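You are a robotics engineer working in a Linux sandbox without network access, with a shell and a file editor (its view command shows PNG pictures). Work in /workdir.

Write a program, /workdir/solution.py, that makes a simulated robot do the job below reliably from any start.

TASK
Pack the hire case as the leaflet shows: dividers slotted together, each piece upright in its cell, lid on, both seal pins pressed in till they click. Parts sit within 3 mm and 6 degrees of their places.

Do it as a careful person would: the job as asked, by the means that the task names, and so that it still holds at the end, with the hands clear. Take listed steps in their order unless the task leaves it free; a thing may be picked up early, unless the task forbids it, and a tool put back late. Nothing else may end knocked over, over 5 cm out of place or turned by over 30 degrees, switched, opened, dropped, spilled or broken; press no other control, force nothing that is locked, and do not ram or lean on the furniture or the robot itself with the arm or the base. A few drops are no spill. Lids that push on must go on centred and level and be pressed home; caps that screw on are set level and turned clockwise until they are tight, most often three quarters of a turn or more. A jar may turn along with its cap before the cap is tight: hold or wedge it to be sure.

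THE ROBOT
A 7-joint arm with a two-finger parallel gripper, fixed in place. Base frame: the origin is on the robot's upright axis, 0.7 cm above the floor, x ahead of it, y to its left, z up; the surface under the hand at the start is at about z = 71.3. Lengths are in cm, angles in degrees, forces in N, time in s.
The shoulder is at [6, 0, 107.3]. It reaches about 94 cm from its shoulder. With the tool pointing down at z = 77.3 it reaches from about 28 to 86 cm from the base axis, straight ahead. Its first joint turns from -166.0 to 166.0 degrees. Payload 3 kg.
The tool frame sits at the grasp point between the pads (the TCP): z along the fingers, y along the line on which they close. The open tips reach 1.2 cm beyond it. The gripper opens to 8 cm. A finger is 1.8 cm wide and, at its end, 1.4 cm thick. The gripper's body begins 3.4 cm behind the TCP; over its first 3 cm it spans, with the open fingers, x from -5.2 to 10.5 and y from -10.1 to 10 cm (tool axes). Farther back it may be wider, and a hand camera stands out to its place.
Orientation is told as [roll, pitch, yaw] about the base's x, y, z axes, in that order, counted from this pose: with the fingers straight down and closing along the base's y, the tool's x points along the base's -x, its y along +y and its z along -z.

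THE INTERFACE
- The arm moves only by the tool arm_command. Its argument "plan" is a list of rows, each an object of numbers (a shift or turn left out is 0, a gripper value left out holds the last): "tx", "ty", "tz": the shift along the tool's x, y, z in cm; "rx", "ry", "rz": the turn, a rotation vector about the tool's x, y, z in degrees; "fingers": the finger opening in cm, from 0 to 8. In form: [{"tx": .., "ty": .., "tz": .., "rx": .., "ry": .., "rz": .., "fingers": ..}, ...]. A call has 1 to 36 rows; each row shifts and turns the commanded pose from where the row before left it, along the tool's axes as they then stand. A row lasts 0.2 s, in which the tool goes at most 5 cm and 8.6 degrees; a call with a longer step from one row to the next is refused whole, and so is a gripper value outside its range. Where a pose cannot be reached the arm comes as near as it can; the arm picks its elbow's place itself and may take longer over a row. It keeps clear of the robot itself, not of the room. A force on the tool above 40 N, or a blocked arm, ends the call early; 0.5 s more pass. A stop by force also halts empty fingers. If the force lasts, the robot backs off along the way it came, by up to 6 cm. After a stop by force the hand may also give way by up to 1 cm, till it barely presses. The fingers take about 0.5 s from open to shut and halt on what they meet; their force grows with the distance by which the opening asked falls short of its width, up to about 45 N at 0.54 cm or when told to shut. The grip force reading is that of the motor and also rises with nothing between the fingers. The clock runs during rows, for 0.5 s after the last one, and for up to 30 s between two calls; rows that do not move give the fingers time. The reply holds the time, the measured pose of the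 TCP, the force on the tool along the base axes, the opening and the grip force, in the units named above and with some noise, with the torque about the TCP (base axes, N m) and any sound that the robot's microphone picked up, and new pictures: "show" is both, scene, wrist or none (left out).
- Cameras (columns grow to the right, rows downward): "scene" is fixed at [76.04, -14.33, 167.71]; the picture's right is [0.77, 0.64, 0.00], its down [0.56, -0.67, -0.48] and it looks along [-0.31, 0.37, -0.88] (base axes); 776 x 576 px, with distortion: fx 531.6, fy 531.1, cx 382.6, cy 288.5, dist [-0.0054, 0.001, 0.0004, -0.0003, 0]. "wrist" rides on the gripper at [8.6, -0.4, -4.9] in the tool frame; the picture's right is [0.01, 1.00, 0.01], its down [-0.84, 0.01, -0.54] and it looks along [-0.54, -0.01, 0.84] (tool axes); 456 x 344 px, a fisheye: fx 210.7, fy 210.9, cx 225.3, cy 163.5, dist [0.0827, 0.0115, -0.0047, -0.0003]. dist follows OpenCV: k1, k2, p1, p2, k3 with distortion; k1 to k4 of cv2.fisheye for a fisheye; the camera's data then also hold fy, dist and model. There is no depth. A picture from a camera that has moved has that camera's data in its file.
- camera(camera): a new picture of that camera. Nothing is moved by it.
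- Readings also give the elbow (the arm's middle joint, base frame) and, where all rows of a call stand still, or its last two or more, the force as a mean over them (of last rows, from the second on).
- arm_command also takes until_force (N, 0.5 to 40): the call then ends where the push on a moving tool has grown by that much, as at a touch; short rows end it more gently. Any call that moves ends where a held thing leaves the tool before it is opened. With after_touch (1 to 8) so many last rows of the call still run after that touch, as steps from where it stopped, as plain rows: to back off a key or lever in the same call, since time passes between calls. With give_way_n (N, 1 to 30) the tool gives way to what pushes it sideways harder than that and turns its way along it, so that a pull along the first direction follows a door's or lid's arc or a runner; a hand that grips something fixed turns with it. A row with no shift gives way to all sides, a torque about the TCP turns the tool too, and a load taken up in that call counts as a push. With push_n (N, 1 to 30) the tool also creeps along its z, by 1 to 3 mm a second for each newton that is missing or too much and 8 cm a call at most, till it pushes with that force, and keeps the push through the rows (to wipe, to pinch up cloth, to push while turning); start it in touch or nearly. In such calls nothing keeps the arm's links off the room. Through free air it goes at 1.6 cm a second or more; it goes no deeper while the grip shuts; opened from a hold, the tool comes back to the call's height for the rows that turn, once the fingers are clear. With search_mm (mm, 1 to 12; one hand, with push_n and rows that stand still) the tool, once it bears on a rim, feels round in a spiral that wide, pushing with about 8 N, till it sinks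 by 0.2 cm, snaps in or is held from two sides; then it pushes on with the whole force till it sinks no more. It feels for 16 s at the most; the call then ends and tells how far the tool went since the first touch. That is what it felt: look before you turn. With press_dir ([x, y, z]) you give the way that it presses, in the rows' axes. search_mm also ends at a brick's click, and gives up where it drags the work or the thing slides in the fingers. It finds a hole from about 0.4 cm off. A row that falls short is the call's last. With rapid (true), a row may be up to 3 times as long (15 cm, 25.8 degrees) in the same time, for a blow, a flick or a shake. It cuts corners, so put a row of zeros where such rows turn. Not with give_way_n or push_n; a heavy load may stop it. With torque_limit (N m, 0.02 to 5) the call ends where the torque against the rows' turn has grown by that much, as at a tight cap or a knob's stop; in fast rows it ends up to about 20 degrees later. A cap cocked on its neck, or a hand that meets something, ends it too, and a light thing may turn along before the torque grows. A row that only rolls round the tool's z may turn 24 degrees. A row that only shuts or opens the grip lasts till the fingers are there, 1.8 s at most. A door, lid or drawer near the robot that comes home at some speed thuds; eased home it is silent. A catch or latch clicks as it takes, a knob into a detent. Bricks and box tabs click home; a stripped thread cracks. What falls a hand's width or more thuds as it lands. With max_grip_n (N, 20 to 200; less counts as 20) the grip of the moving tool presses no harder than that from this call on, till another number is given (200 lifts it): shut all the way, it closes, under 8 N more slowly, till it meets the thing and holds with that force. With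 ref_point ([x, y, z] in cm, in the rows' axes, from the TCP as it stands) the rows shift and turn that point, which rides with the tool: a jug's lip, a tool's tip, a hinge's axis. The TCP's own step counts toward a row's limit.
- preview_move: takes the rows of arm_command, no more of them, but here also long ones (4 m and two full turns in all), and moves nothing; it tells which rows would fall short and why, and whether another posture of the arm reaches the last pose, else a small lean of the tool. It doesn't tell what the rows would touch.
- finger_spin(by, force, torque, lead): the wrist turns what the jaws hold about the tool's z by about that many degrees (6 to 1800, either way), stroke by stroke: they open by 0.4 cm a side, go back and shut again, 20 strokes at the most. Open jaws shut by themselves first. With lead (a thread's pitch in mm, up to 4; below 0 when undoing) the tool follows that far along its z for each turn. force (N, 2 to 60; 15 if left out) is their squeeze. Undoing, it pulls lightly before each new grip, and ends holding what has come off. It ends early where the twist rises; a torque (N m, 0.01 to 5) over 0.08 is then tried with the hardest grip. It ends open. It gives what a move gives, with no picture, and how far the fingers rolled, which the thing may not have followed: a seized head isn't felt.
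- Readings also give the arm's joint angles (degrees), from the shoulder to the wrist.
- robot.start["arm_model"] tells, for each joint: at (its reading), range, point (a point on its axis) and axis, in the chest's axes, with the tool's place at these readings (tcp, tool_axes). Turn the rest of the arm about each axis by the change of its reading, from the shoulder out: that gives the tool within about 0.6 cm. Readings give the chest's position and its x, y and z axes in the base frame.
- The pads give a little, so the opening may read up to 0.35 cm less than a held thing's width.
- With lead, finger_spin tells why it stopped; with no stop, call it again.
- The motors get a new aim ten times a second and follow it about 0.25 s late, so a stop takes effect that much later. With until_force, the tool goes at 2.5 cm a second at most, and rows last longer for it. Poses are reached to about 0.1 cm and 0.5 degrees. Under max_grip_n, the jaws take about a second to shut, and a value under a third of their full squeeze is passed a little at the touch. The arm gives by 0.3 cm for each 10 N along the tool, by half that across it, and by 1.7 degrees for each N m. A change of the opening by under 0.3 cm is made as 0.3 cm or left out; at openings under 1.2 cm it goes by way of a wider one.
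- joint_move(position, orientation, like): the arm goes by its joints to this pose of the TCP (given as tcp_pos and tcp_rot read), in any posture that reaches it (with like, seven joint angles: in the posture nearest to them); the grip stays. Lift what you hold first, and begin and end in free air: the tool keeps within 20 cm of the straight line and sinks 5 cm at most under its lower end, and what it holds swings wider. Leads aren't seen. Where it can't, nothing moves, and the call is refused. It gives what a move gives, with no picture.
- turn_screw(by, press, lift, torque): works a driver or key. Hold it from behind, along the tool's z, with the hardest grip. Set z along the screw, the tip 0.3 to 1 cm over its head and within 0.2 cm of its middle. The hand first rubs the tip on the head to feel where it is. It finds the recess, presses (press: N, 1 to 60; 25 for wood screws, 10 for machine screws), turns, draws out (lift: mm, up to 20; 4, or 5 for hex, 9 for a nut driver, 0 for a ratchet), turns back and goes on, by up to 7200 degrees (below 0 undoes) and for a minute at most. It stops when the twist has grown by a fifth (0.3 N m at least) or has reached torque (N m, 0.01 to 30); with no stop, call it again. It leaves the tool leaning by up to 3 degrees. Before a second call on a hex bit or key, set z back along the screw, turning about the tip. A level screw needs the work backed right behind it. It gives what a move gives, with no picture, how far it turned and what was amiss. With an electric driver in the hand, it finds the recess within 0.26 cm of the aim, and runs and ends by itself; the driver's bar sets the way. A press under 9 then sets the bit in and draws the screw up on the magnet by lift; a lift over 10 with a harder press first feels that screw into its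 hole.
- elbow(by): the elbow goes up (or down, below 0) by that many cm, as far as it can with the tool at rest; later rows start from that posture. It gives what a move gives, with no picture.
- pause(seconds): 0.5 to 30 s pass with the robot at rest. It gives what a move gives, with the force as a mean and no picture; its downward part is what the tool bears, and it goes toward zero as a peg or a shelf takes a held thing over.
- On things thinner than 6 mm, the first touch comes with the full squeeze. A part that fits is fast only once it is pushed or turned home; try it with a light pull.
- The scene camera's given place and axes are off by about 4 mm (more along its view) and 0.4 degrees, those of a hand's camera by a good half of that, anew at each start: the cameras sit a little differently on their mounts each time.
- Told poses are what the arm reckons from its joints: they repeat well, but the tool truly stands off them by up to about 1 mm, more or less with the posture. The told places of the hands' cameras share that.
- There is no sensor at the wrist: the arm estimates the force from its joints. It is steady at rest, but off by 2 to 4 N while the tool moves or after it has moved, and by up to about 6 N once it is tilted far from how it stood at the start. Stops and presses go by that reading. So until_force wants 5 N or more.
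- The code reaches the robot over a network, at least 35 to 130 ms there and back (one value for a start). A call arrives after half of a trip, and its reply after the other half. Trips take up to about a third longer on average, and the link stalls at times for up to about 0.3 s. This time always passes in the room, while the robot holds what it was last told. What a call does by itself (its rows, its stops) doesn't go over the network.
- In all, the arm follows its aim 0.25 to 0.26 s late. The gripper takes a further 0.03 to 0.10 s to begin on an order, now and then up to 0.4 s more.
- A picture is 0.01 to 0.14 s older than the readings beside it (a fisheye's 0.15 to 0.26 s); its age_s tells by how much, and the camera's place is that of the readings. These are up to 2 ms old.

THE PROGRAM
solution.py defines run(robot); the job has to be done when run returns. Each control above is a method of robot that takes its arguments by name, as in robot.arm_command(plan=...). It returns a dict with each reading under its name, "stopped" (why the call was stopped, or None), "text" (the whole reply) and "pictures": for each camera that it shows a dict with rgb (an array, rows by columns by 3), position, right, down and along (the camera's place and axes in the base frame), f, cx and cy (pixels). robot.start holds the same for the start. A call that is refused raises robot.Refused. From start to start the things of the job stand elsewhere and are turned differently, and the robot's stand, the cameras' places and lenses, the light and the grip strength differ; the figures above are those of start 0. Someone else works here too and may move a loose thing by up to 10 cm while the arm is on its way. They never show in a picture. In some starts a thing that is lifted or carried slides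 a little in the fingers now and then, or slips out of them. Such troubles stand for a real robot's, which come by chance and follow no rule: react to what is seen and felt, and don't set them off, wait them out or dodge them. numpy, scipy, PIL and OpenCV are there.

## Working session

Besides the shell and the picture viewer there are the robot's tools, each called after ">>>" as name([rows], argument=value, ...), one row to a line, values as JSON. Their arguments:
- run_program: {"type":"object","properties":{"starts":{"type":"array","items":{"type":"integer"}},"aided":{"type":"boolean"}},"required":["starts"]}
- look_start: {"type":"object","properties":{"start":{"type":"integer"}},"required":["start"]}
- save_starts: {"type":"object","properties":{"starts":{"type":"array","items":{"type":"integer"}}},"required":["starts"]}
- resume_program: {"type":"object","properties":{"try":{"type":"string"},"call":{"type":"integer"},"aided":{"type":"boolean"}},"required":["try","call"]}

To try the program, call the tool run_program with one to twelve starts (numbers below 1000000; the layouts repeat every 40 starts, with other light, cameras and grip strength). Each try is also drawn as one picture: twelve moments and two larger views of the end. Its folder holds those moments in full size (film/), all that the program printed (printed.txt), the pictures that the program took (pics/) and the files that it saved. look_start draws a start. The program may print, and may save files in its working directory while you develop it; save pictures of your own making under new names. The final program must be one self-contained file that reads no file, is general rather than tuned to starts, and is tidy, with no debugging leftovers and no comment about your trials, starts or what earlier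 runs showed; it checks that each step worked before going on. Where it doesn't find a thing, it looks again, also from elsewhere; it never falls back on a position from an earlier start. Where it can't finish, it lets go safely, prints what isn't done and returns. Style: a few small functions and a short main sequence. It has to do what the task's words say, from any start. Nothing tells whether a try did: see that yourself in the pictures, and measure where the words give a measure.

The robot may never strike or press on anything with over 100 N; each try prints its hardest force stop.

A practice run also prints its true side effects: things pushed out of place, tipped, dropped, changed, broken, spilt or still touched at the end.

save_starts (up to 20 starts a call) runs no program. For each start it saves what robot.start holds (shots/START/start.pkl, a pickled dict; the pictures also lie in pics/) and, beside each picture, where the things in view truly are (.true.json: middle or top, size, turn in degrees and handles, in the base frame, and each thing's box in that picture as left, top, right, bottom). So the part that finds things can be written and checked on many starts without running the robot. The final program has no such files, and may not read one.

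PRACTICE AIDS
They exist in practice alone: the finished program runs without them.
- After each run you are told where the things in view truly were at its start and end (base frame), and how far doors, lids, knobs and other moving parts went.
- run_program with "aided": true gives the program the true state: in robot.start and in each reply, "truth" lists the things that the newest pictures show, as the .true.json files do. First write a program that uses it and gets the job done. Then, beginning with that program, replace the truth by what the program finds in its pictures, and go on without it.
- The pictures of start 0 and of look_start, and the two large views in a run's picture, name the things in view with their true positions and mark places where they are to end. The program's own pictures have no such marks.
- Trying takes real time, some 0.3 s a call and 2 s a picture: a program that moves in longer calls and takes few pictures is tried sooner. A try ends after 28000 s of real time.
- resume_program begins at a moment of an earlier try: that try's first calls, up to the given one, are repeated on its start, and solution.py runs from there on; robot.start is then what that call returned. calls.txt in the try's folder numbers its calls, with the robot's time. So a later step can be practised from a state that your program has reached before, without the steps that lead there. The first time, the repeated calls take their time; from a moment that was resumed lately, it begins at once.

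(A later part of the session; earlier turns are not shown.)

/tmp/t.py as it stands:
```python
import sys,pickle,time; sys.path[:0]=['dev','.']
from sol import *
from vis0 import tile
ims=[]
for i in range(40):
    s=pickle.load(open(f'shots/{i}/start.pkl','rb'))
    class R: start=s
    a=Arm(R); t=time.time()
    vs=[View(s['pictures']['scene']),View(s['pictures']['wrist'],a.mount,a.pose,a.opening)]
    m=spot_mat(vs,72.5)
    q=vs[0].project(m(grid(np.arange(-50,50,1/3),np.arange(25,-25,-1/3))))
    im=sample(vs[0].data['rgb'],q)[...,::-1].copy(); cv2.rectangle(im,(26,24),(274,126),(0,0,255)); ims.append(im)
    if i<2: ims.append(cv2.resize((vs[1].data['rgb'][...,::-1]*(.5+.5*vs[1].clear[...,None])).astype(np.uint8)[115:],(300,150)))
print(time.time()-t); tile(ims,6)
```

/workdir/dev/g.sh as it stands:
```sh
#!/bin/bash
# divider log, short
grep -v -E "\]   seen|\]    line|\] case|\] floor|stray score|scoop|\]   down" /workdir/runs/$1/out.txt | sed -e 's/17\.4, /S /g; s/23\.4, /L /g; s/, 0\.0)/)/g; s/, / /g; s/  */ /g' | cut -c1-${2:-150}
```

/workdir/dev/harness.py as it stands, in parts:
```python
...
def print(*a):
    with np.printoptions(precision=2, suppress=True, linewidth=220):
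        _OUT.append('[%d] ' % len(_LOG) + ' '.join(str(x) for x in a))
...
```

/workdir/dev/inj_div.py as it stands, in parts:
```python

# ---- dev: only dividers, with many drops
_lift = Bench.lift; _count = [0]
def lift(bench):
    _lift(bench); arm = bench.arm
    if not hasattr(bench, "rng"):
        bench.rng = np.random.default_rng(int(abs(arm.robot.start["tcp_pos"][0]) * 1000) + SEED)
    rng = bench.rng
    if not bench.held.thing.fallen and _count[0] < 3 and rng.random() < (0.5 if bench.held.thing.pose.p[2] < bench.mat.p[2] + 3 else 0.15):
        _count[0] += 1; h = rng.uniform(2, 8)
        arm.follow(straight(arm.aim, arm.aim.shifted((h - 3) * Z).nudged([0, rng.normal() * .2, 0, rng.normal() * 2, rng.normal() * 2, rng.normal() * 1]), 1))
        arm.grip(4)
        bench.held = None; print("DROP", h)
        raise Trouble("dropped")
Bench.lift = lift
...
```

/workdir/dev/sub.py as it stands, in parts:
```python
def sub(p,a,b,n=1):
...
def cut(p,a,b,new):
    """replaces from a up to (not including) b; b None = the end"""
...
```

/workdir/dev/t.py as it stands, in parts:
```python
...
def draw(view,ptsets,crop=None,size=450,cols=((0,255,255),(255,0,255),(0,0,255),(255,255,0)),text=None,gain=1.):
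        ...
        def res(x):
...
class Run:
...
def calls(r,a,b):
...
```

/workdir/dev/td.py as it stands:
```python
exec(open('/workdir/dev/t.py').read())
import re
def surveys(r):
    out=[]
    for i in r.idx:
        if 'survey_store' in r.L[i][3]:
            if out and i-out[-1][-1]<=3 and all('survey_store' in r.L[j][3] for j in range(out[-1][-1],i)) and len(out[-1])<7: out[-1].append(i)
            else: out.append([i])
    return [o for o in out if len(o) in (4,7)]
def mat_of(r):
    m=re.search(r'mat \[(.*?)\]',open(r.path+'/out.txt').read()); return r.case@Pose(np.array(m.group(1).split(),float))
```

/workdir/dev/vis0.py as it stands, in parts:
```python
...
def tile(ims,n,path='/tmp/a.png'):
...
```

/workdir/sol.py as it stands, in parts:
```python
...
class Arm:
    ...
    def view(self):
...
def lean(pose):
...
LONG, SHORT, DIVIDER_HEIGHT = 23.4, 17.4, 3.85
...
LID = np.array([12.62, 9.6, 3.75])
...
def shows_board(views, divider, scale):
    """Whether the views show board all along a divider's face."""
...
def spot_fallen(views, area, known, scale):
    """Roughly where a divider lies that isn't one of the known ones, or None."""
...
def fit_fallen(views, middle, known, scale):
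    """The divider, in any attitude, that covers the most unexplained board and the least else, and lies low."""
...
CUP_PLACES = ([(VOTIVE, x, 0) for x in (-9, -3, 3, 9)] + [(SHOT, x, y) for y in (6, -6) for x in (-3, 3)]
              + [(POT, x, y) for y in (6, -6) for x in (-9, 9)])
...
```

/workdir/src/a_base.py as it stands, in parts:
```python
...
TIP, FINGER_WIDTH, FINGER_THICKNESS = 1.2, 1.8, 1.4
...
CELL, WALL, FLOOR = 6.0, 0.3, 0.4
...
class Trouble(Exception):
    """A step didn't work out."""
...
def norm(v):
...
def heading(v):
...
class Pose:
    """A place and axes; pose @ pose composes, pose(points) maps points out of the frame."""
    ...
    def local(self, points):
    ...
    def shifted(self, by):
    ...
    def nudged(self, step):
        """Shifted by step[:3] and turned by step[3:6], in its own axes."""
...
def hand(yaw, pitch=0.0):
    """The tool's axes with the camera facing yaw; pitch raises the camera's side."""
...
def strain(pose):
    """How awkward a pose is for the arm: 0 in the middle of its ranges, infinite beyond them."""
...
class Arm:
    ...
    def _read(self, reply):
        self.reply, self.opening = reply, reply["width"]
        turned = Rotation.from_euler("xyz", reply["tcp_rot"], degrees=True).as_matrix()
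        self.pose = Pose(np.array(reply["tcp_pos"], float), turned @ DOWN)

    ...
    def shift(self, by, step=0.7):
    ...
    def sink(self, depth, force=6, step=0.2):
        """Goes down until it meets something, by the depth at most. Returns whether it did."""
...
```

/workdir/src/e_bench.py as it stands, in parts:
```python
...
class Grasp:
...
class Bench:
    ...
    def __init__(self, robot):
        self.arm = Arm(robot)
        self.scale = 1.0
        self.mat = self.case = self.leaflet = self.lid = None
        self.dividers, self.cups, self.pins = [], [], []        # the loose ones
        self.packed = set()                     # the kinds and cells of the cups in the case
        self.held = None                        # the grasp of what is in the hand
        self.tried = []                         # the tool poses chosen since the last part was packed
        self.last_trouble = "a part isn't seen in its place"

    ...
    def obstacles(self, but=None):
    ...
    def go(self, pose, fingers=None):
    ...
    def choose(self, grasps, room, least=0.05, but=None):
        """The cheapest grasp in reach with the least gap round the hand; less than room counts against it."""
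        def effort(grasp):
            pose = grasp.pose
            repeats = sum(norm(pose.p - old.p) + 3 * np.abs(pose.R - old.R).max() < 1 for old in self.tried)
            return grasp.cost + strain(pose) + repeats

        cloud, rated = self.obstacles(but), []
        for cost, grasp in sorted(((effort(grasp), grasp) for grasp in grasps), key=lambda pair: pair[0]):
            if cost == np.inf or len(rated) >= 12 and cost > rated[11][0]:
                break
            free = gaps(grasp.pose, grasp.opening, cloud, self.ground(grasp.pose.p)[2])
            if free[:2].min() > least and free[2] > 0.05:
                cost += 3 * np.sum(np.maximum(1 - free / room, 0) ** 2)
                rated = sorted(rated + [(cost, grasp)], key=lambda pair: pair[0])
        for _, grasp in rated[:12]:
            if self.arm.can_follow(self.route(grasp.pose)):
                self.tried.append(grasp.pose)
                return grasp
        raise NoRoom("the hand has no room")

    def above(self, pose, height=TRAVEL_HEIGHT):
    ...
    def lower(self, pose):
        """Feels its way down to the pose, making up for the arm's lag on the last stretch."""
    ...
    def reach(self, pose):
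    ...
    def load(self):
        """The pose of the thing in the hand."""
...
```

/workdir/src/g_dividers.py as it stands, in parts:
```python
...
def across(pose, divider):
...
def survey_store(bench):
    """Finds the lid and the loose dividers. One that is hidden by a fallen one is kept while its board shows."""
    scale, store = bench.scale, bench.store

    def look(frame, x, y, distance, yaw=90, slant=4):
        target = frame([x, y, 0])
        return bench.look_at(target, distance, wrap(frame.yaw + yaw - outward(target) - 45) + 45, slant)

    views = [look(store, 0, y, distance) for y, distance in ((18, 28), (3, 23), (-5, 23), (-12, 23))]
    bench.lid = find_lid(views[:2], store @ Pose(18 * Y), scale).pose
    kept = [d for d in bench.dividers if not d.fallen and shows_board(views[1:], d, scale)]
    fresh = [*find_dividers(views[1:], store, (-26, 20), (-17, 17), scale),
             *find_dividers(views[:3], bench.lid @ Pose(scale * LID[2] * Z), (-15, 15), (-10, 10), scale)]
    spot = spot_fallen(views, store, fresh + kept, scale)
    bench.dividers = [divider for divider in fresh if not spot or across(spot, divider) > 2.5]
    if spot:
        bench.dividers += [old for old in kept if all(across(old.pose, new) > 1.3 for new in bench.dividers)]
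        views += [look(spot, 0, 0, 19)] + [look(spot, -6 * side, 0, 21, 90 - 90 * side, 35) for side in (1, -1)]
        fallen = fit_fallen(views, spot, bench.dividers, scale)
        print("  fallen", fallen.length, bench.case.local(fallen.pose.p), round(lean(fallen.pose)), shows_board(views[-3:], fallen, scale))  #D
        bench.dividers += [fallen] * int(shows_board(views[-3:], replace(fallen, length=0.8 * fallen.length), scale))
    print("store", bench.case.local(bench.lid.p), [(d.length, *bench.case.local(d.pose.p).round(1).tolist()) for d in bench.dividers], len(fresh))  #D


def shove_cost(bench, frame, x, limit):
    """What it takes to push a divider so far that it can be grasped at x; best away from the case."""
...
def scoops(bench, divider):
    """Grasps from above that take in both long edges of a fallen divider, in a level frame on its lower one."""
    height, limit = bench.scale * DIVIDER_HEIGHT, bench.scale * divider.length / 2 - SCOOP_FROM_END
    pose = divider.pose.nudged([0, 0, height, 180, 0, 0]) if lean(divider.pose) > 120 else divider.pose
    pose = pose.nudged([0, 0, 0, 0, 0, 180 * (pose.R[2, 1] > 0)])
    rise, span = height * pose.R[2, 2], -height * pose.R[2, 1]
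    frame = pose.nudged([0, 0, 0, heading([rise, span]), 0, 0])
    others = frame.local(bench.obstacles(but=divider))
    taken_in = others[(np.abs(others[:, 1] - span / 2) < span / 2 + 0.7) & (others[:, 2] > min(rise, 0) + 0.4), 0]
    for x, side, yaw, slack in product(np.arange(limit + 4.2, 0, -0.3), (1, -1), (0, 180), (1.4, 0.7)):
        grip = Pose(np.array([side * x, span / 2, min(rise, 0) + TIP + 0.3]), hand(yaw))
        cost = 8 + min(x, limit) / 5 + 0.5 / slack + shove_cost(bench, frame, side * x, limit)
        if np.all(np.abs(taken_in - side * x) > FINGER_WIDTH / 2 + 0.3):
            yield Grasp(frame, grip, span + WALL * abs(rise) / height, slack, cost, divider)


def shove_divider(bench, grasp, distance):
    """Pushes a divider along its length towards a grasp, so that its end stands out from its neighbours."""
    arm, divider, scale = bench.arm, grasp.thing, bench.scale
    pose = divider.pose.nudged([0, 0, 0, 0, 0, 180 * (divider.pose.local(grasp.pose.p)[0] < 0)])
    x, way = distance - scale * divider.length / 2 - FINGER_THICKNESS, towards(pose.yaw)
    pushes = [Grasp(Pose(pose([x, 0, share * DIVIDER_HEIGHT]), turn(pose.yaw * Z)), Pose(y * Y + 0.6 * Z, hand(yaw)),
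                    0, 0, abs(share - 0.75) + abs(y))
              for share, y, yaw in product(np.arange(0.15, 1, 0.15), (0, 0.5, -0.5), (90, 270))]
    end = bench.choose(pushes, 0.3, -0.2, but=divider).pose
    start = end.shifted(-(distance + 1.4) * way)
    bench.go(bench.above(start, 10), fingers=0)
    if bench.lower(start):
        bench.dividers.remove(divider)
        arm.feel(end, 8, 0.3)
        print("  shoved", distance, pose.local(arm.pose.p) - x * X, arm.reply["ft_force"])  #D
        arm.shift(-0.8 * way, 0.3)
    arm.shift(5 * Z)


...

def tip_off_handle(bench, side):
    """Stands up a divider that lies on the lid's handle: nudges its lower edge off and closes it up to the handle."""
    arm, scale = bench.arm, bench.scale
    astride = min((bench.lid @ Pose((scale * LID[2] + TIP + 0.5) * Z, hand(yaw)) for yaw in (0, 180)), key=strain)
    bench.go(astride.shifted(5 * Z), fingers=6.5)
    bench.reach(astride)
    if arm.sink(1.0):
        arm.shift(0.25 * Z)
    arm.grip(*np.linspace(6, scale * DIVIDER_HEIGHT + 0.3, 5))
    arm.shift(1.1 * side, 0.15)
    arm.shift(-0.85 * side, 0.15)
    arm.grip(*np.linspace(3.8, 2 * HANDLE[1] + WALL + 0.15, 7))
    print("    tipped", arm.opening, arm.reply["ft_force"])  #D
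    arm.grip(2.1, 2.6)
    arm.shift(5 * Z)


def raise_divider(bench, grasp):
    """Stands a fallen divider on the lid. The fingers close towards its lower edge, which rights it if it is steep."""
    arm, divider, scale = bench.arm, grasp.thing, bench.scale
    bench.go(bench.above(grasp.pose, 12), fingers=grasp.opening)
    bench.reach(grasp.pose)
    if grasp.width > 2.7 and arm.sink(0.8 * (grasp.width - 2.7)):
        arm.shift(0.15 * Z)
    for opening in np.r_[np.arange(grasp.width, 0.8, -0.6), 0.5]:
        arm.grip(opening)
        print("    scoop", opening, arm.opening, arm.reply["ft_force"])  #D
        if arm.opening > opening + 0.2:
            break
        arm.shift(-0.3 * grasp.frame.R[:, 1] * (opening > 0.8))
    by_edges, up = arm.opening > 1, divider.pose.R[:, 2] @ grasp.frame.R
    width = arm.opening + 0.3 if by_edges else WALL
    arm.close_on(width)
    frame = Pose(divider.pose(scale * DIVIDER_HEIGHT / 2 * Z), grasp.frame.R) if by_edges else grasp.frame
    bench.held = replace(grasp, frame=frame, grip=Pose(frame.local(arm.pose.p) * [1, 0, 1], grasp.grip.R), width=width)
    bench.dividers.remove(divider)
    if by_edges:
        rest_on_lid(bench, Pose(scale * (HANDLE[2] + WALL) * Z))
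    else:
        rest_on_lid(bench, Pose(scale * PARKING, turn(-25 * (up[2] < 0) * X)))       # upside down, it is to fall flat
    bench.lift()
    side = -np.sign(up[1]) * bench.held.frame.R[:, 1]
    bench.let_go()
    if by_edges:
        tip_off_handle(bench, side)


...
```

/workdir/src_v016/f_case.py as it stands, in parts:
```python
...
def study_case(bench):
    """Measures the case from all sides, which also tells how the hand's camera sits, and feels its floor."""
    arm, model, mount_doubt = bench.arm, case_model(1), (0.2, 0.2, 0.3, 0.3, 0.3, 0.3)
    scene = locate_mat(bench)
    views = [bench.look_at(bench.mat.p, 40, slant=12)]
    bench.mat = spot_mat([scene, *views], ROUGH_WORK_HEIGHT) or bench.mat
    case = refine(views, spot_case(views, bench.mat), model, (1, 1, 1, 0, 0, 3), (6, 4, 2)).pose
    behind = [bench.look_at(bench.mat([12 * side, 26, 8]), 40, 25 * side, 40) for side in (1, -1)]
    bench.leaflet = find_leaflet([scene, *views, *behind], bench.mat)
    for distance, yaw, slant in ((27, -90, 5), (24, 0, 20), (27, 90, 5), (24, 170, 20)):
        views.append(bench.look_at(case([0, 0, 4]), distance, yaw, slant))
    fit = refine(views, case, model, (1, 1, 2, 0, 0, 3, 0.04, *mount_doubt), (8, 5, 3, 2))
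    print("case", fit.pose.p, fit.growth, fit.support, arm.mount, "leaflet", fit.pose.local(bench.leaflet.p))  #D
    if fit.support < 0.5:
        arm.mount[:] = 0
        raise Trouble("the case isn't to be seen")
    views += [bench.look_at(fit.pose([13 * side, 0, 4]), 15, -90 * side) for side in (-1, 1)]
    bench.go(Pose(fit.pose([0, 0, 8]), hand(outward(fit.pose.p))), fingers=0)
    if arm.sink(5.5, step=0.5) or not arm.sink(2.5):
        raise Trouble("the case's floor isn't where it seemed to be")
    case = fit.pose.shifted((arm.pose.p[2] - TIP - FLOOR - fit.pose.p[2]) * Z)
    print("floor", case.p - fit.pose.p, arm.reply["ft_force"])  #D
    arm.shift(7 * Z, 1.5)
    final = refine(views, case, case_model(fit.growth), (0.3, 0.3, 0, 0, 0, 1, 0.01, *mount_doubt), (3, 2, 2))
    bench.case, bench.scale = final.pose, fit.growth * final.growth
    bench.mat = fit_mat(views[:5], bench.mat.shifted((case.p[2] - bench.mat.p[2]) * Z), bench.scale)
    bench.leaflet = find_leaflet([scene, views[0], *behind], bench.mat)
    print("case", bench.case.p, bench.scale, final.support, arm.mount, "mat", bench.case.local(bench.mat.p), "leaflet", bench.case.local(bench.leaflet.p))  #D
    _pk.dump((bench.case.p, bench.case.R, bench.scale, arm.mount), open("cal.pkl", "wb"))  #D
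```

```bash
cd /workdir && cat > /tmp/a.py <<'E'
exec(open('/workdir/dev/td.py').read())
r=Run('022_start2')
calls(r,71,94); calls(r,398,427)
ii=[67,68,69,99,102,133,394,428,431]
tile([draw(r.view(i),[],size=600,text=i,gain=1.2) for i in ii if i in r.idx],3)
E
python3 /tmp/a.py | sed -e 's/  */ /g; s/arm_ //' | cut -c1-150
```

```text
71 23 raise_divider/go/follow t 204.9 [-19.28 -9.29 11.96] F [-0.3, 1.1, 1.7] w 5.1 
72 16 lower/feel/follow t 208.7 [-19.23 -9.23 4.47] F [0.9, 2.1, 1.6] w 5.1 
73 7 lower/feel/follow t 210.7 [-19.22 -9.35 2.46] F [-0.2, 1.1, 0.3] w 5.1 
74 5 sink/feel/follow t 212.3 [-19.23 -9.31 1.67] F [1.1, 0.8, 0.4] w 5.1 
75 3 take_divider/raise_divider/grip t 213.7 [-19.23 -9.3 1.67] F [1.1, 0.8, 0.5] w 3.7 
76 1 raise_divider/shift/follow t 214.4 [-19.25 -9.69 1.67] F [0.1, 0.9, 0.1] w 3.7 
77 3 take_divider/raise_divider/grip t 215.8 [-19.25 -9.67 1.67] F [0.1, 0.9, 0.2] w 3.11 
78 1 raise_divider/shift/follow t 216.6 [-19.32 -9.91 1.68] F [-0.7, -0.3, 0.3] w 3.11 
79 3 take_divider/raise_divider/grip t 217.8 [-19.33 -9.88 1.67] F [0.6, 0.7, -0.1] w 2.52 
80 1 raise_divider/shift/follow t 218.6 [-19.34 -9.94 1.68] F [6.4, 4.7, -1.9] w 2.6 
81 3 take_divider/raise_divider/grip t 219.8 [-19.31 -9.83 1.72] F [9.8, 6.0, -2.4] w 2.06 
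82 1 raise_divider/shift/follow t 220.6 [-19.32 -9.88 1.73] F [12.7, 8.8, -2.9] w 2.12 
83 3 take_divider/raise_divider/grip t 221.9 [-19.3 -10.12 1.77] F [10.1, 4.9, -0.4] w 1.47 
84 1 raise_divider/shift/follow t 222.7 [-19.34 -10.3 1.77] F [10.7, 6.5, 0.4] w 1.49 
85 3 take_divider/raise_divider/grip t 224.1 [-19.26 -10.29 1.81] F [12.3, 5.3, 1.2] w 0.92 
86 6 raise_divider/close_on/grip t 225.9 [-19.14 -10.17 1.81] F [16.2, 6.5, 0.8] w 0.78 
87 5 let_go/go/follow t 227.4 [-19.07 -11.11 12.03] F [0.1, 0.5, -0.5] w 0.29 thud 
88 14 lower/feel/follow t 230.8 [-19.11 -11.1 5.03] F [0.6, 0.9, 0.0] w 0.29 
89 7 lower/feel/follow t 232.8 [-19.16 -11.12 3.14] F [0.9, -0.7, 3.3] w 0.29 
90 14 sink/feel/follow t 234.3 [-19.09 -11.14 2.73] F [-0.1, 0.6, -1.8] w 0.27 stopped in row 5: the force on the tool changed by 
91 4 let_go/release/grip t 235.9 [-19.23 -11.16 2.77] F [0.4, 1.1, -0.9] w 1.68 
92 5 release/shift/follow t 237.5 [-19.15 -11.17 5.78] F [-0.4, 2.3, -0.3] w 1.68 
93 4 let_go/go/follow t 238.9 [-19.14 -11.25 15.06] F [-0.9, 0.5, -0.5] w 1.68 
94 18 look_at/look_from/follow t 243.4 [-0.22 2.06 14.86] F [-0.4, 1.5, -0.2] w 8.0 P
398 24 raise_divider/go/follow t 946.3 [-28.53 2.81 12.05] F [0.5, 0.6, 0.4] w 5.19 
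399 10 lower/feel/follow t 948.8 [-28.62 2.72 7.34] F [-0.2, 1.7, 0.1] w 5.19 
400 7 lower/feel/follow t 950.8 [-28.49 2.78 5.24] F [-0.2, 2.0, 0.6] w 5.19 
401 5 sink/feel/follow t 952.2 [-28.48 2.78 5.02] F [0.6, 1.2, 1.7] w 5.19 stopped in row 4: the force on the tool changed by 
402 1 raise_divider/shift/follow t 953.0 [-28.48 2.79 5.13] F [1.5, 1.4, 0.6] w 5.19 
403 3 take_divider/raise_divider/grip t 954.2 [-28.47 2.8 5.12] F [1.7, 1.4, 0.6] w 3.8 
404 1 raise_divider/shift/follow t 955.0 [-28.42 2.95 5.12] F [0.9, 1.7, 0.9] w 3.8 
405 3 take_divider/raise_divider/grip t 956.2 [-28.41 3. 5.13] F [0.7, 2.1, 0.8] w 3.7 
406 8 raise_divider/close_on/grip t 958.6 [-28.41 3. 5.13] F [0.5, 1.7, 0.8] w 3.7 
408 7 lift/feel/follow t 960.6 [-28.34 3. 8.16] F [0.3, 1.3, -0.7] w 3.7 
409 6 let_go/go/follow t 962.4 [-27.39 6.01 12.03] F [0.1, 1.2, 0.0] w 3.7 
410 4 lower/feel/follow t 963.8 [-27.41 5.98 10.52] F [0.0, 1.9, 0.5] w 3.7 
411 7 lower/feel/follow t 965.8 [-27.43 5.97 8.47] F [0.3, 1.7, 0.0] w 3.7 
412 14 sink/feel/follow t 968.5 [-27.38 5.98 7.21] F [-0.2, 1.3, 0.8] w 3.7 stopped in row 11: the force on the tool changed b 
413 4 let_go/release/grip t 970.3 [-27.38 5.98 7.21] F [-0.2, 1.3, 0.8] w 5.4 
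414 5 release/shift/follow t 971.9 [-27.37 5.97 10.24] F [0.6, 1.8, -0.6] w 5.4 
415 2 let_go/go/follow t 973.0 [-27.42 5.96 15.04] F [0.8, 1.3, -0.1] w 5.4 
416 5 tip_off_handle/go/follow t 974.8 [-31.3 7.31 10.21] F [1.1, 1.2, 0.0] w 6.51 
417 7 lower/feel/follow t 976.7 [-31.32 7.34 7.22] F [0.9, 1.7, 0.3] w 6.51 
418 7 lower/feel/follow t 978.7 [-31.28 7.3 5.24] F [0.2, 1.5, -0.1] w 6.51 
419 6 sink/feel/follow t 980.1 [-31.28 7.32 5.05] F [1.6, 2.3, 1.5] w 6.49 stopped in row 4: the force on the tool changed by 
420 1 tip_off_handle/shift/follow t 980.9 [-31.27 7.31 5.24] F [0.3, 2.4, -0.2] w 6.51 
421 7 raise_divider/tip_off_handle/grip t 982.9 [-31.27 7.31 5.23] F [0.3, 2.3, -0.2] w 4.12 
422 8 tip_off_handle/shift/follow t 985.1 [-30.84 8.34 5.27] F [0.3, 2.0, 0.2] w 4.12 
423 6 tip_off_handle/shift/follow t 986.8 [-31.2 7.6 5.26] F [0.2, 1.0, -0.3] w 4.12 
424 9 raise_divider/tip_off_handle/grip t 989.4 [-31.22 7.58 5.26] F [1.4, 1.8, -0.7] w 1.68 
425 4 raise_divider/tip_off_handle/grip t 991.0 [-31.22 7.58 5.27] F [1.4, 1.7, -0.7] w 2.58 
426 8 tip_off_handle/shift/follow t 993.2 [-31.18 7.51 10.22] F [0.3, 1.7, -0.4] w 2.58 
427 18 look_at/look_from/follow t 997.4 [-30.49 8.08 19.6 ] F [0.1, 1.5, -0.4] w 7.96 P
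```

View /tmp/a.png

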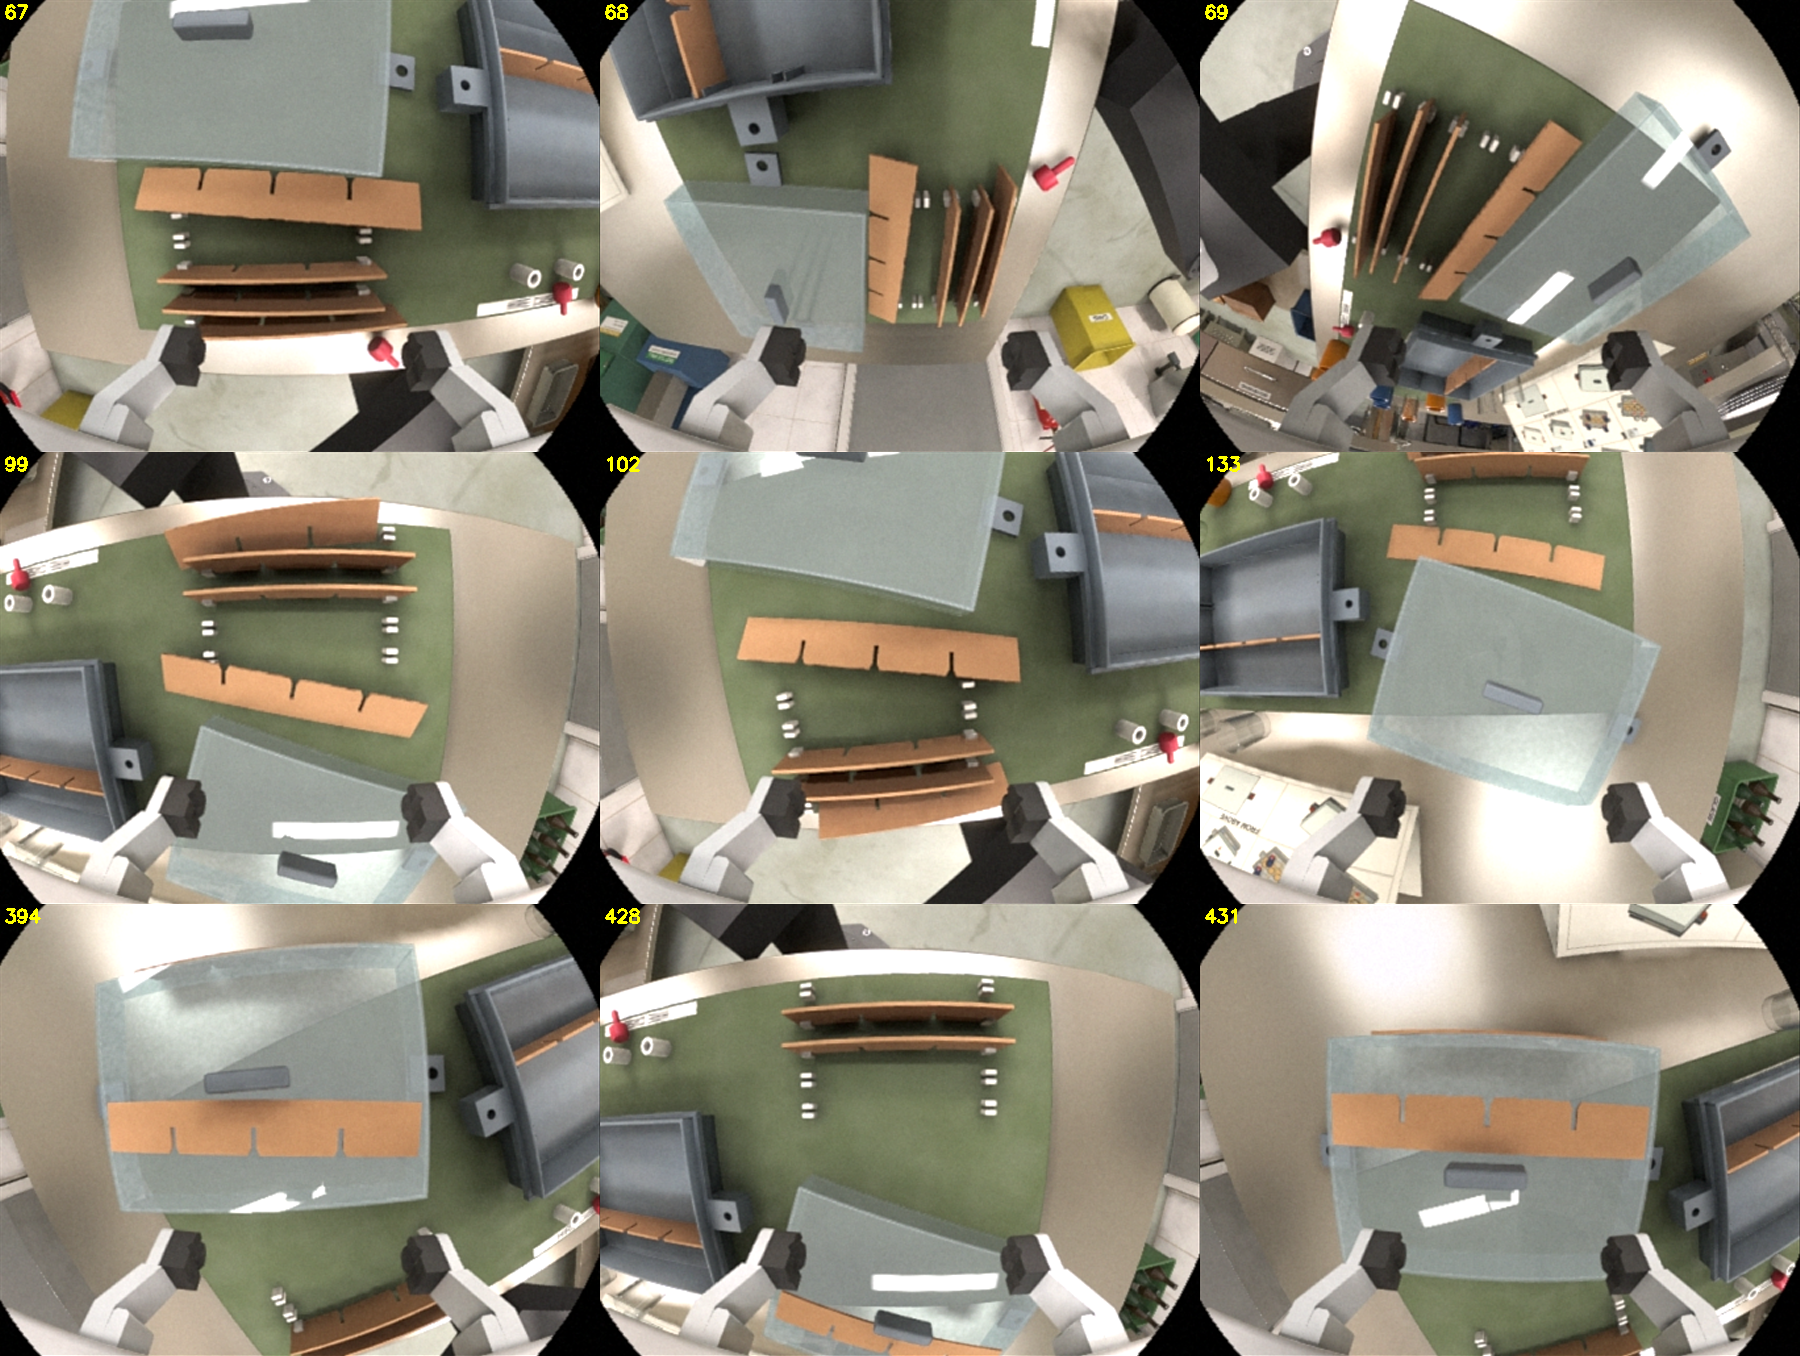

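```bash
cd /workdir
cat > /tmp/e.py <<'E'
exec(open('/workdir/dev/sub.py').read())
cut('g_dividers.py','    spot = spot_fallen(views, store, fresh + kept, scale)','    print("store"','''    bench.dividers = fresh + [old for old in kept if all(across(old.pose, new) > 1.3 for new in fresh)]
    for _ in range(3):
        spot = spot_fallen(views, store, bench.dividers, scale)
        if not spot:
            break
        close = [look(spot, 0, 0, 19)] + [look(spot, -6 * side, 0, 21, 90 - 90 * side, 35) for side in (1, -1)]
        others = [d for d in bench.dividers if d.fallen or across(spot, d) > 2.5 or any(across(d.pose, old) < 0.4 for old in kept)]
        fallen = fit_fallen(views + close, spot, others, scale)
        print("  fallen", fallen.length, bench.case.local(fallen.pose.p), round(lean(fallen.pose)), shows_board(close, fallen, scale))  #D
        if not shows_board(close, replace(fallen, length=0.8 * fallen.length), scale):
            break
        bench.dividers = others + [fallen]
    if not any(divider.fallen for divider in bench.dividers):
        bench.dividers = fresh
''')
cut('g_dividers.py','    pose = divider.pose.nudged([0, 0, height, 180, 0, 0]) if lean','def shove_divider','''    pose = divider.pose.nudged([0, 0, height, 180, 0, 0]) if lean(divider.pose) > 90 else divider.pose
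    pose = pose.nudged([0, 0, 0, 0, 0, 180 * (pose.R[2, 1] > 0)])
    rise, span = height * pose.R[2, 2], -height * pose.R[2, 1]
    frame = pose.nudged([0, 0, 0, heading([rise, span]), 0, 0])
    others = frame.local(bench.obstacles(but=divider))
    taken_in = others[(np.abs(others[:, 1] - span / 2) < span / 2 + 0.7) & (others[:, 2] > 0.4), 0]
    for x, side, yaw, slack in product(np.arange(limit + 4.2, 0, -0.3), (1, -1), (0, 180), (1.4, 0.7)):
        grip = Pose(np.array([side * x, span / 2, TIP + 0.3]), hand(yaw))
        cost = 8 + min(x, limit) / 5 + 0.5 / slack + shove_cost(bench, frame, side * x, limit)
        if np.all(np.abs(taken_in - side * x) > FINGER_WIDTH / 2 + 0.3):
            yield Grasp(frame, grip, span + WALL * rise / height, slack, cost, divider)


''')
cut('g_dividers.py','def tip_off_handle','    by_edges, up =','''def tip_off_handle(bench, side):
    """Nudges the lower edge of a divider that lies on the lid's handle off it, and pushes that edge in until it is steep."""
    arm, scale = bench.arm, bench.scale
    astride = min((bench.lid @ Pose((scale * LID[2] + TIP + 0.5) * Z, hand(yaw)) for yaw in (0, 180)), key=strain)
    bench.go(astride.shifted(5 * Z), fingers=6.5)
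    bench.reach(astride)
    if arm.sink(1.0):
        arm.shift(0.22 * Z)
    arm.grip(*np.linspace(6, scale * DIVIDER_HEIGHT + 0.3, 5))
    arm.shift(1.1 * side, 0.15)
    arm.shift(-1.2 * side, 0.12)
    arm.grip(4.6, 5)
    arm.shift(5 * Z)


def scoop(bench, grasp):
    """Closes the fingers towards the lower edge of a fallen divider, which rights it if it is steep."""
    arm, way = bench.arm, -grasp.frame.R[:, 1]
    bench.go(bench.above(grasp.pose, 12), fingers=grasp.opening)
    if not bench.lower(grasp.pose) or grasp.width > 2.7 and arm.sink(0.8 * (grasp.width - 2.7)):
        arm.shift(0.15 * Z)
    if arm.pose.p[2] > grasp.pose.p[2] + 0.8:
        raise Trouble("something is in the hand's way")
    at_rest = arm.force
    for opening in np.r_[np.arange(grasp.width, 0.8, -0.5), 0.5]:
        arm.grip(opening)
        print("    scoop", opening, arm.opening, arm.force - at_rest)  #D
        if norm(arm.force - at_rest) > 7:
            arm.grip(opening + 0.6, opening + 1.2)
            raise Trouble("a divider is caught")
        if arm.opening > opening + 0.2:
            break
        arm.shift(0.25 * way * (opening > 0.8))


def raise_divider(bench, grasp):
    """Takes a fallen divider to the lid: upright, or by its edges to lean it against the handle."""
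    arm, divider, scale = bench.arm, grasp.thing, bench.scale
    scoop(bench, grasp)
''')
sub('a_base.py','self.reply, self.opening = reply, reply["width"]','self.reply, self.opening, self.force = reply, reply["width"], np.array(reply["ft_force"])')
sub('e_bench.py','''            repeats = sum(norm(pose.p - old.p) + 3 * np.abs(pose.R - old.R).max() < 1 for old in self.tried)
            return grasp.cost + strain(pose) + repeats
''','''            earlier = [old for place, old in self.tried if norm(place - grasp.frame.p) < 1]
            repeats = sum(norm(pose.p - old.p) + 3 * np.abs(pose.R - old.R).max() < 1 for old in earlier)
            return grasp.cost + strain(pose) + 6 * len(earlier) + repeats
''')
sub('e_bench.py','self.tried.append(grasp.pose)','self.tried.append((grasp.frame.p, grasp.pose))')
sub('e_bench.py','# the tool poses chosen since','# the places and tool poses chosen since')
sub('f_case.py','''    _pk.dump((bench.case.p, bench.case.R, bench.scale, arm.mount), open("cal.pkl", "wb"))  #D''','''    _pk.dump((bench.case.p, bench.case.R, bench.scale, arm.mount), open("cal.pkl", "wb")); _pk.dump((bench.mat.p, bench.mat.R, bench.leaflet.p, bench.leaflet.R), open("cal2.pkl", "wb"))  #D''')
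E
python3 /tmp/e.py
cat > dev/res.py <<'E'
# usage: res.py RUN ndividers_done ncups_done [lid_done]
exec(open('/workdir/dev/td.py').read())
r=Run(sys.argv[1]); nd,nc=int(sys.argv[2]),int(sys.argv[3]); mat=mat_of(r); leaf='None'
P=lambda q:'Pose(np.array(%r), np.array(%r))'%(q.p.tolist(),q.R.tolist())
if os.path.exists(r.path+'/cal2.pkl'):
    a=pickle.load(open(r.path+'/cal2.pkl','rb')); mat=Pose(*a[:2]); leaf=P(Pose(*a[2:]))
open('/workdir/dev/_res.py','w').write(f'''
def study_case(bench):
    bench.case, bench.mat, bench.leaflet, bench.scale = {P(r.case)}, {P(mat)}, {leaf}, {float(r.scale)}
    bench.arm.mount[:] = {r.mount.tolist()}; bench.packed = set(_done)
    print("case mat", bench.case.local(bench.mat.p))
    _pk.dump((bench.case.p, bench.case.R, bench.scale, bench.arm.mount), open("cal.pkl", "wb"))
DIVIDER_PLACES = DIVIDER_PLACES[{nd}:]; _done, CUP_PLACES = CUP_PLACES[:{nc}], CUP_PLACES[{nc}:]
''')
E
python3 dev/res.py 022_start7 4 0 && dev/mk.sh dev/inj_div.py dev/_res.py dev/harness.py && grep -n "show" runs/022_start7/calls.txt | sed -n 1,2p | cut -c1-200; python3 - <<'E'
exec(open('/workdir/dev/td.py').read())
r=Run('022_start7'); print([(i,r.files['wrist'][i][-13:]) for i in r.idx if 224<i<234])
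r=Run('022_start2'); print([(i,r.files['wrist'][i][-13:]) for i in r.idx if 58<i<66])
r=Run('022_start17'); print([(i,r.files['wrist'][i][-13:]) for i in r.idx if 120<i<128])
E
sed -n 218,226p runs/022_start7/calls.txt | cut -c1-120
```

```text
[(227, '269_wrist.png'), (228, '270_wrist.png'), (229, '271_wrist.png'), (230, '272_wrist.png'), (231, '273_wrist.png'), (232, '274_wrist.png'), (233, '276_wrist.png')]
[(61, '083_wrist.png'), (62, '084_wrist.png'), (63, '085_wrist.png'), (64, '087_wrist.png'), (65, '088_wrist.png')]
[(123, '155_wrist.png'), (124, '156_wrist.png'), (125, '157_wrist.png'), (126, '158_wrist.png'), (127, '160_wrist.png')]
218 514.0 s arm_command
219 516.0 s arm_command
220 517.7 s arm_command
221 518.7 s arm_command
222 519.7 s arm_command
223 520.6 s arm_command
224 525.0 s arm_command
225 526.8 s arm_command
226 528.4 s arm_command
```

```bash
cd /workdir && cat > dev/cn.py <<'E'
import sys,pickle
for a in sys.argv[1:]:
    run,i=a.split(':'); L=pickle.load(open(f'/workdir/runs/{run}/log.pkl','rb')); t=L[int(i)][2]['clock']
    print(a,t,min(((abs(float(l.split()[1])-t),l.strip()) for l in open(f'/workdir/runs/{run}/calls.txt') if l[0].isdigit()))[1])
E
python3 dev/cn.py 022_start7:229 022_start2:62 022_start17:124; head -3 runs/022_start7/calls.txt
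```

```text
022_start7:229 540.1 229 540.1 s arm_command
022_start2:62 170.3 62 170.3 s arm_command
022_start17:124 303.2 124 303.2 s arm_command
1 0.1 s camera
2 3.0 s arm_command
3 5.8 s arm_command
```

>>> resume_program(try="022_start7", call=229, aided=true)

```text
start 7: the program ran to its end; ended at 807 s after 101 calls; force stops 0; side effects: none; picture: runs/023_start7/film.png
truly, at the start (base frame, cm): long divider middle [21.1, 47.0, 73.7], turned 131.0 degrees; long divider middle [24.5, 47.5, 73.7], turned 138.0 degrees; short divider middle [14.5, 42.6, 73.7], turned 131.0 degrees; short divider middle [17.2, 43.6, 73.7], turned 131.0 degrees; short divider middle [17.8, 46.3, 73.7], turned 135.0 degrees; shot glass middle [58.9, -9.1, 74.8], turned 27.0 degrees; shot glass middle [39.0, 14.4, 74.8], turned -95.0 degrees; shot glass middle [63.7, 17.3, 74.8], turned -55.0 degrees; shot glass middle [73.6, 27.5, 74.5], turned -119.0 degrees; votive glass middle [69.5, 4.0, 74.7], turned -163.0 degrees; votive glass middle [82.8, 9.4, 74.7], turned -173.0 degrees; votive glass middle [50.1, 5.1, 74.7], turned -59.0 degrees; votive glass middle [76.9, 5.5, 74.7], turned -146.0 degrees; sauce pot middle [59.0, 6.7, 74.6], turned 38.0 degrees; sauce pot middle [71.3, -5.6, 74.3], turned 39.0 degrees; sauce pot middle [73.5, 16.2, 74.6], turned -69.0 degrees
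truly, at the end (base frame, cm): long divider middle [52.4, 34.0, 74.1], turned 131.0 degrees; long divider middle [47.8, 30.1, 74.1], turned 131.0 degrees; short divider middle [11.5, 40.1, 71.3], turned 132.0 degrees; short divider middle [50.1, 32.1, 74.1], turned 41.0 degrees; short divider middle [46.2, 36.6, 74.1], turned 41.0 degrees; shot glass middle [58.9, -9.1, 74.8], turned 27.0 degrees; shot glass middle [39.0, 14.4, 74.8], turned -95.0 degrees; shot glass middle [63.7, 17.3, 74.8], turned -55.0 degrees; shot glass middle [73.6, 27.5, 74.5], turned -119.0 degrees; votive glass middle [69.5, 4.0, 74.7], turned -163.0 degrees; votive glass middle [82.8, 9.4, 74.7], turned -173.0 degrees; votive glass middle [50.1, 5.1, 74.7], turned -59.0 degrees; votive glass middle [76.9, 5.5, 74.7], turned -146.0 degrees; sauce pot middle [59.0, 6.7, 74.6], turned 38.0 degrees; sauce pot middle [71.3, -5.6, 74.3], turned 39.0 degrees; sauce pot middle [73.5, 16.2, 74.6], turned -69.0 degrees
cpu 14 calls 102 pics 54
```

```bash
cd /workdir && cut -c1-150 runs/023_start7/out.txt | head -50; cat > /tmp/a.py <<'E'
exec(open('/workdir/dev/td.py').read())
r=Run('023_start7'); S=surveys(r); print(S)
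ii=S[0][4:]+S[-1][1:4]
tile([draw(r.view(i),[],size=560,text=i,gain=1.) for i in ii if i in r.idx],3)
E
python3 /tmp/a.py
```

```text
[1] case mat [-2.86 -4.44  0.  ]
[5]   stray score 0.72
[9]   fallen 17.4 [-31.79 -20.13   1.29] 121 True
[9] store [-30.8    3.33  -0.06] [(17.4, -31.8, -20.1, 1.3)] 0
[10]   plan True [-0.08  1.66  1.5 ] 3.47 1.4 -7.8
[15]     scoop 3.473383716073493 3.51 [ 0.1 -0.3  0.2]
[17]     scoop 2.973383716073493 3.0 [0.8 0.3 0.7]
[19]     scoop 2.473383716073493 2.52 [1.4 0.4 1. ]
[21]     scoop 1.973383716073493 2.0 [1.9 0.1 0.6]
[23]     scoop 1.473383716073493 1.52 [1.8 0.8 1. ]
[25]     scoop 0.973383716073493 1.0 [1.5 0.9 0.7]
[27]     scoop 0.5 0.59 [1.2 1.1 1.1]
[38]   stray score 0.63
[42]   fallen 17.4 [-31.9  -21.74  -0.3 ] 102 True
[42] store [-30.8    3.36  -0.06] [(17.4, -31.9, -21.7, -0.3)] 0
[43]   plan True [12.08  1.9   1.5 ] 3.86 1.4 4.2
[43] TROUBLE the hand has no room
[46]   unwound [28.7, -22.3, 9.2, 142.1, 4.0, 59.9, -3.4]
[48]   track [-0.34 -0.02  0.  ] -0.24 0.85
[48]   seen [-0.29  0.2   0.63] [-0.01 -3.81  0.35] 0.11
[52]   stray score 0.63
[56]   fallen 17.4 [-31.36 -21.82  -0.38] 100 True
[56] store [-30.48   3.25  -0.08] [(17.4, -31.4, -21.8, -0.4)] 0
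[56] TROUBLE the hand has no room
[59]   seen [ 0.05 -0.2   1.06] [-0.   -0.03 -0.47] 0.11
[63]   stray score 0.63
[67]   fallen 17.4 [-31.49 -21.88  -0.35] 100 True
[67] store [-30.46   3.23  -0.11] [(17.4, -31.5, -21.9, -0.3)] 0
[68]   plan True [10.88  1.91  1.5 ] 3.88 1.4 3.0
[68] TROUBLE the hand has no room
[71]   unwound [27.3, -22.3, 10.5, 142.1, 4.9, 59.8, -3.8]
[73]   seen [-0.19 -0.05  0.59] [0.   0.22 0.2 ] 0.11
[77]   stray score 0.64
[81]   fallen 17.4 [-31.44 -21.87  -0.34] 101 True
[81] store [-30.5    3.21  -0.08] [(17.4, -31.4, -21.9, -0.3)] 0
[82]   plan True [12.08  1.91  1.5 ] 3.87 1.4 4.2
[82] TROUBLE the hand has no room
[85]   seen [-0.21  0.01  0.77] [-0.02 -4.24  0.69] 0.1
[89]   stray score 0.63
[93]   fallen 17.4 [-31.44 -21.83  -0.36] 101 True
[93] store [-30.47   3.24  -0.08] [(17.4, -31.4, -21.8, -0.4)] 0
[93] TROUBLE the hand has no room
[96]   unwound [27.3, -22.2, 10.6, 142.0, 4.4, 60.0, -3.7]
[98]   seen [-0.19  0.05  0.73] [-0.  -1.3 -0.4] 0.11
[98] Stopped because the hand has no room. Not done: dividers, pieces, lid, seal pins.
cpu 14 calls 102 pics 54
[[1, 2, 3, 4, 5, 7, 8], [34, 35, 36, 37, 38, 40, 41], [48, 49, 50, 51, 52, 54, 55], [59, 60, 61, 62, 63, 65, 66], [73, 74, 75, 76, 77, 79, 80], [85, 86, 87, 88, 89, 91, 92]]
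```

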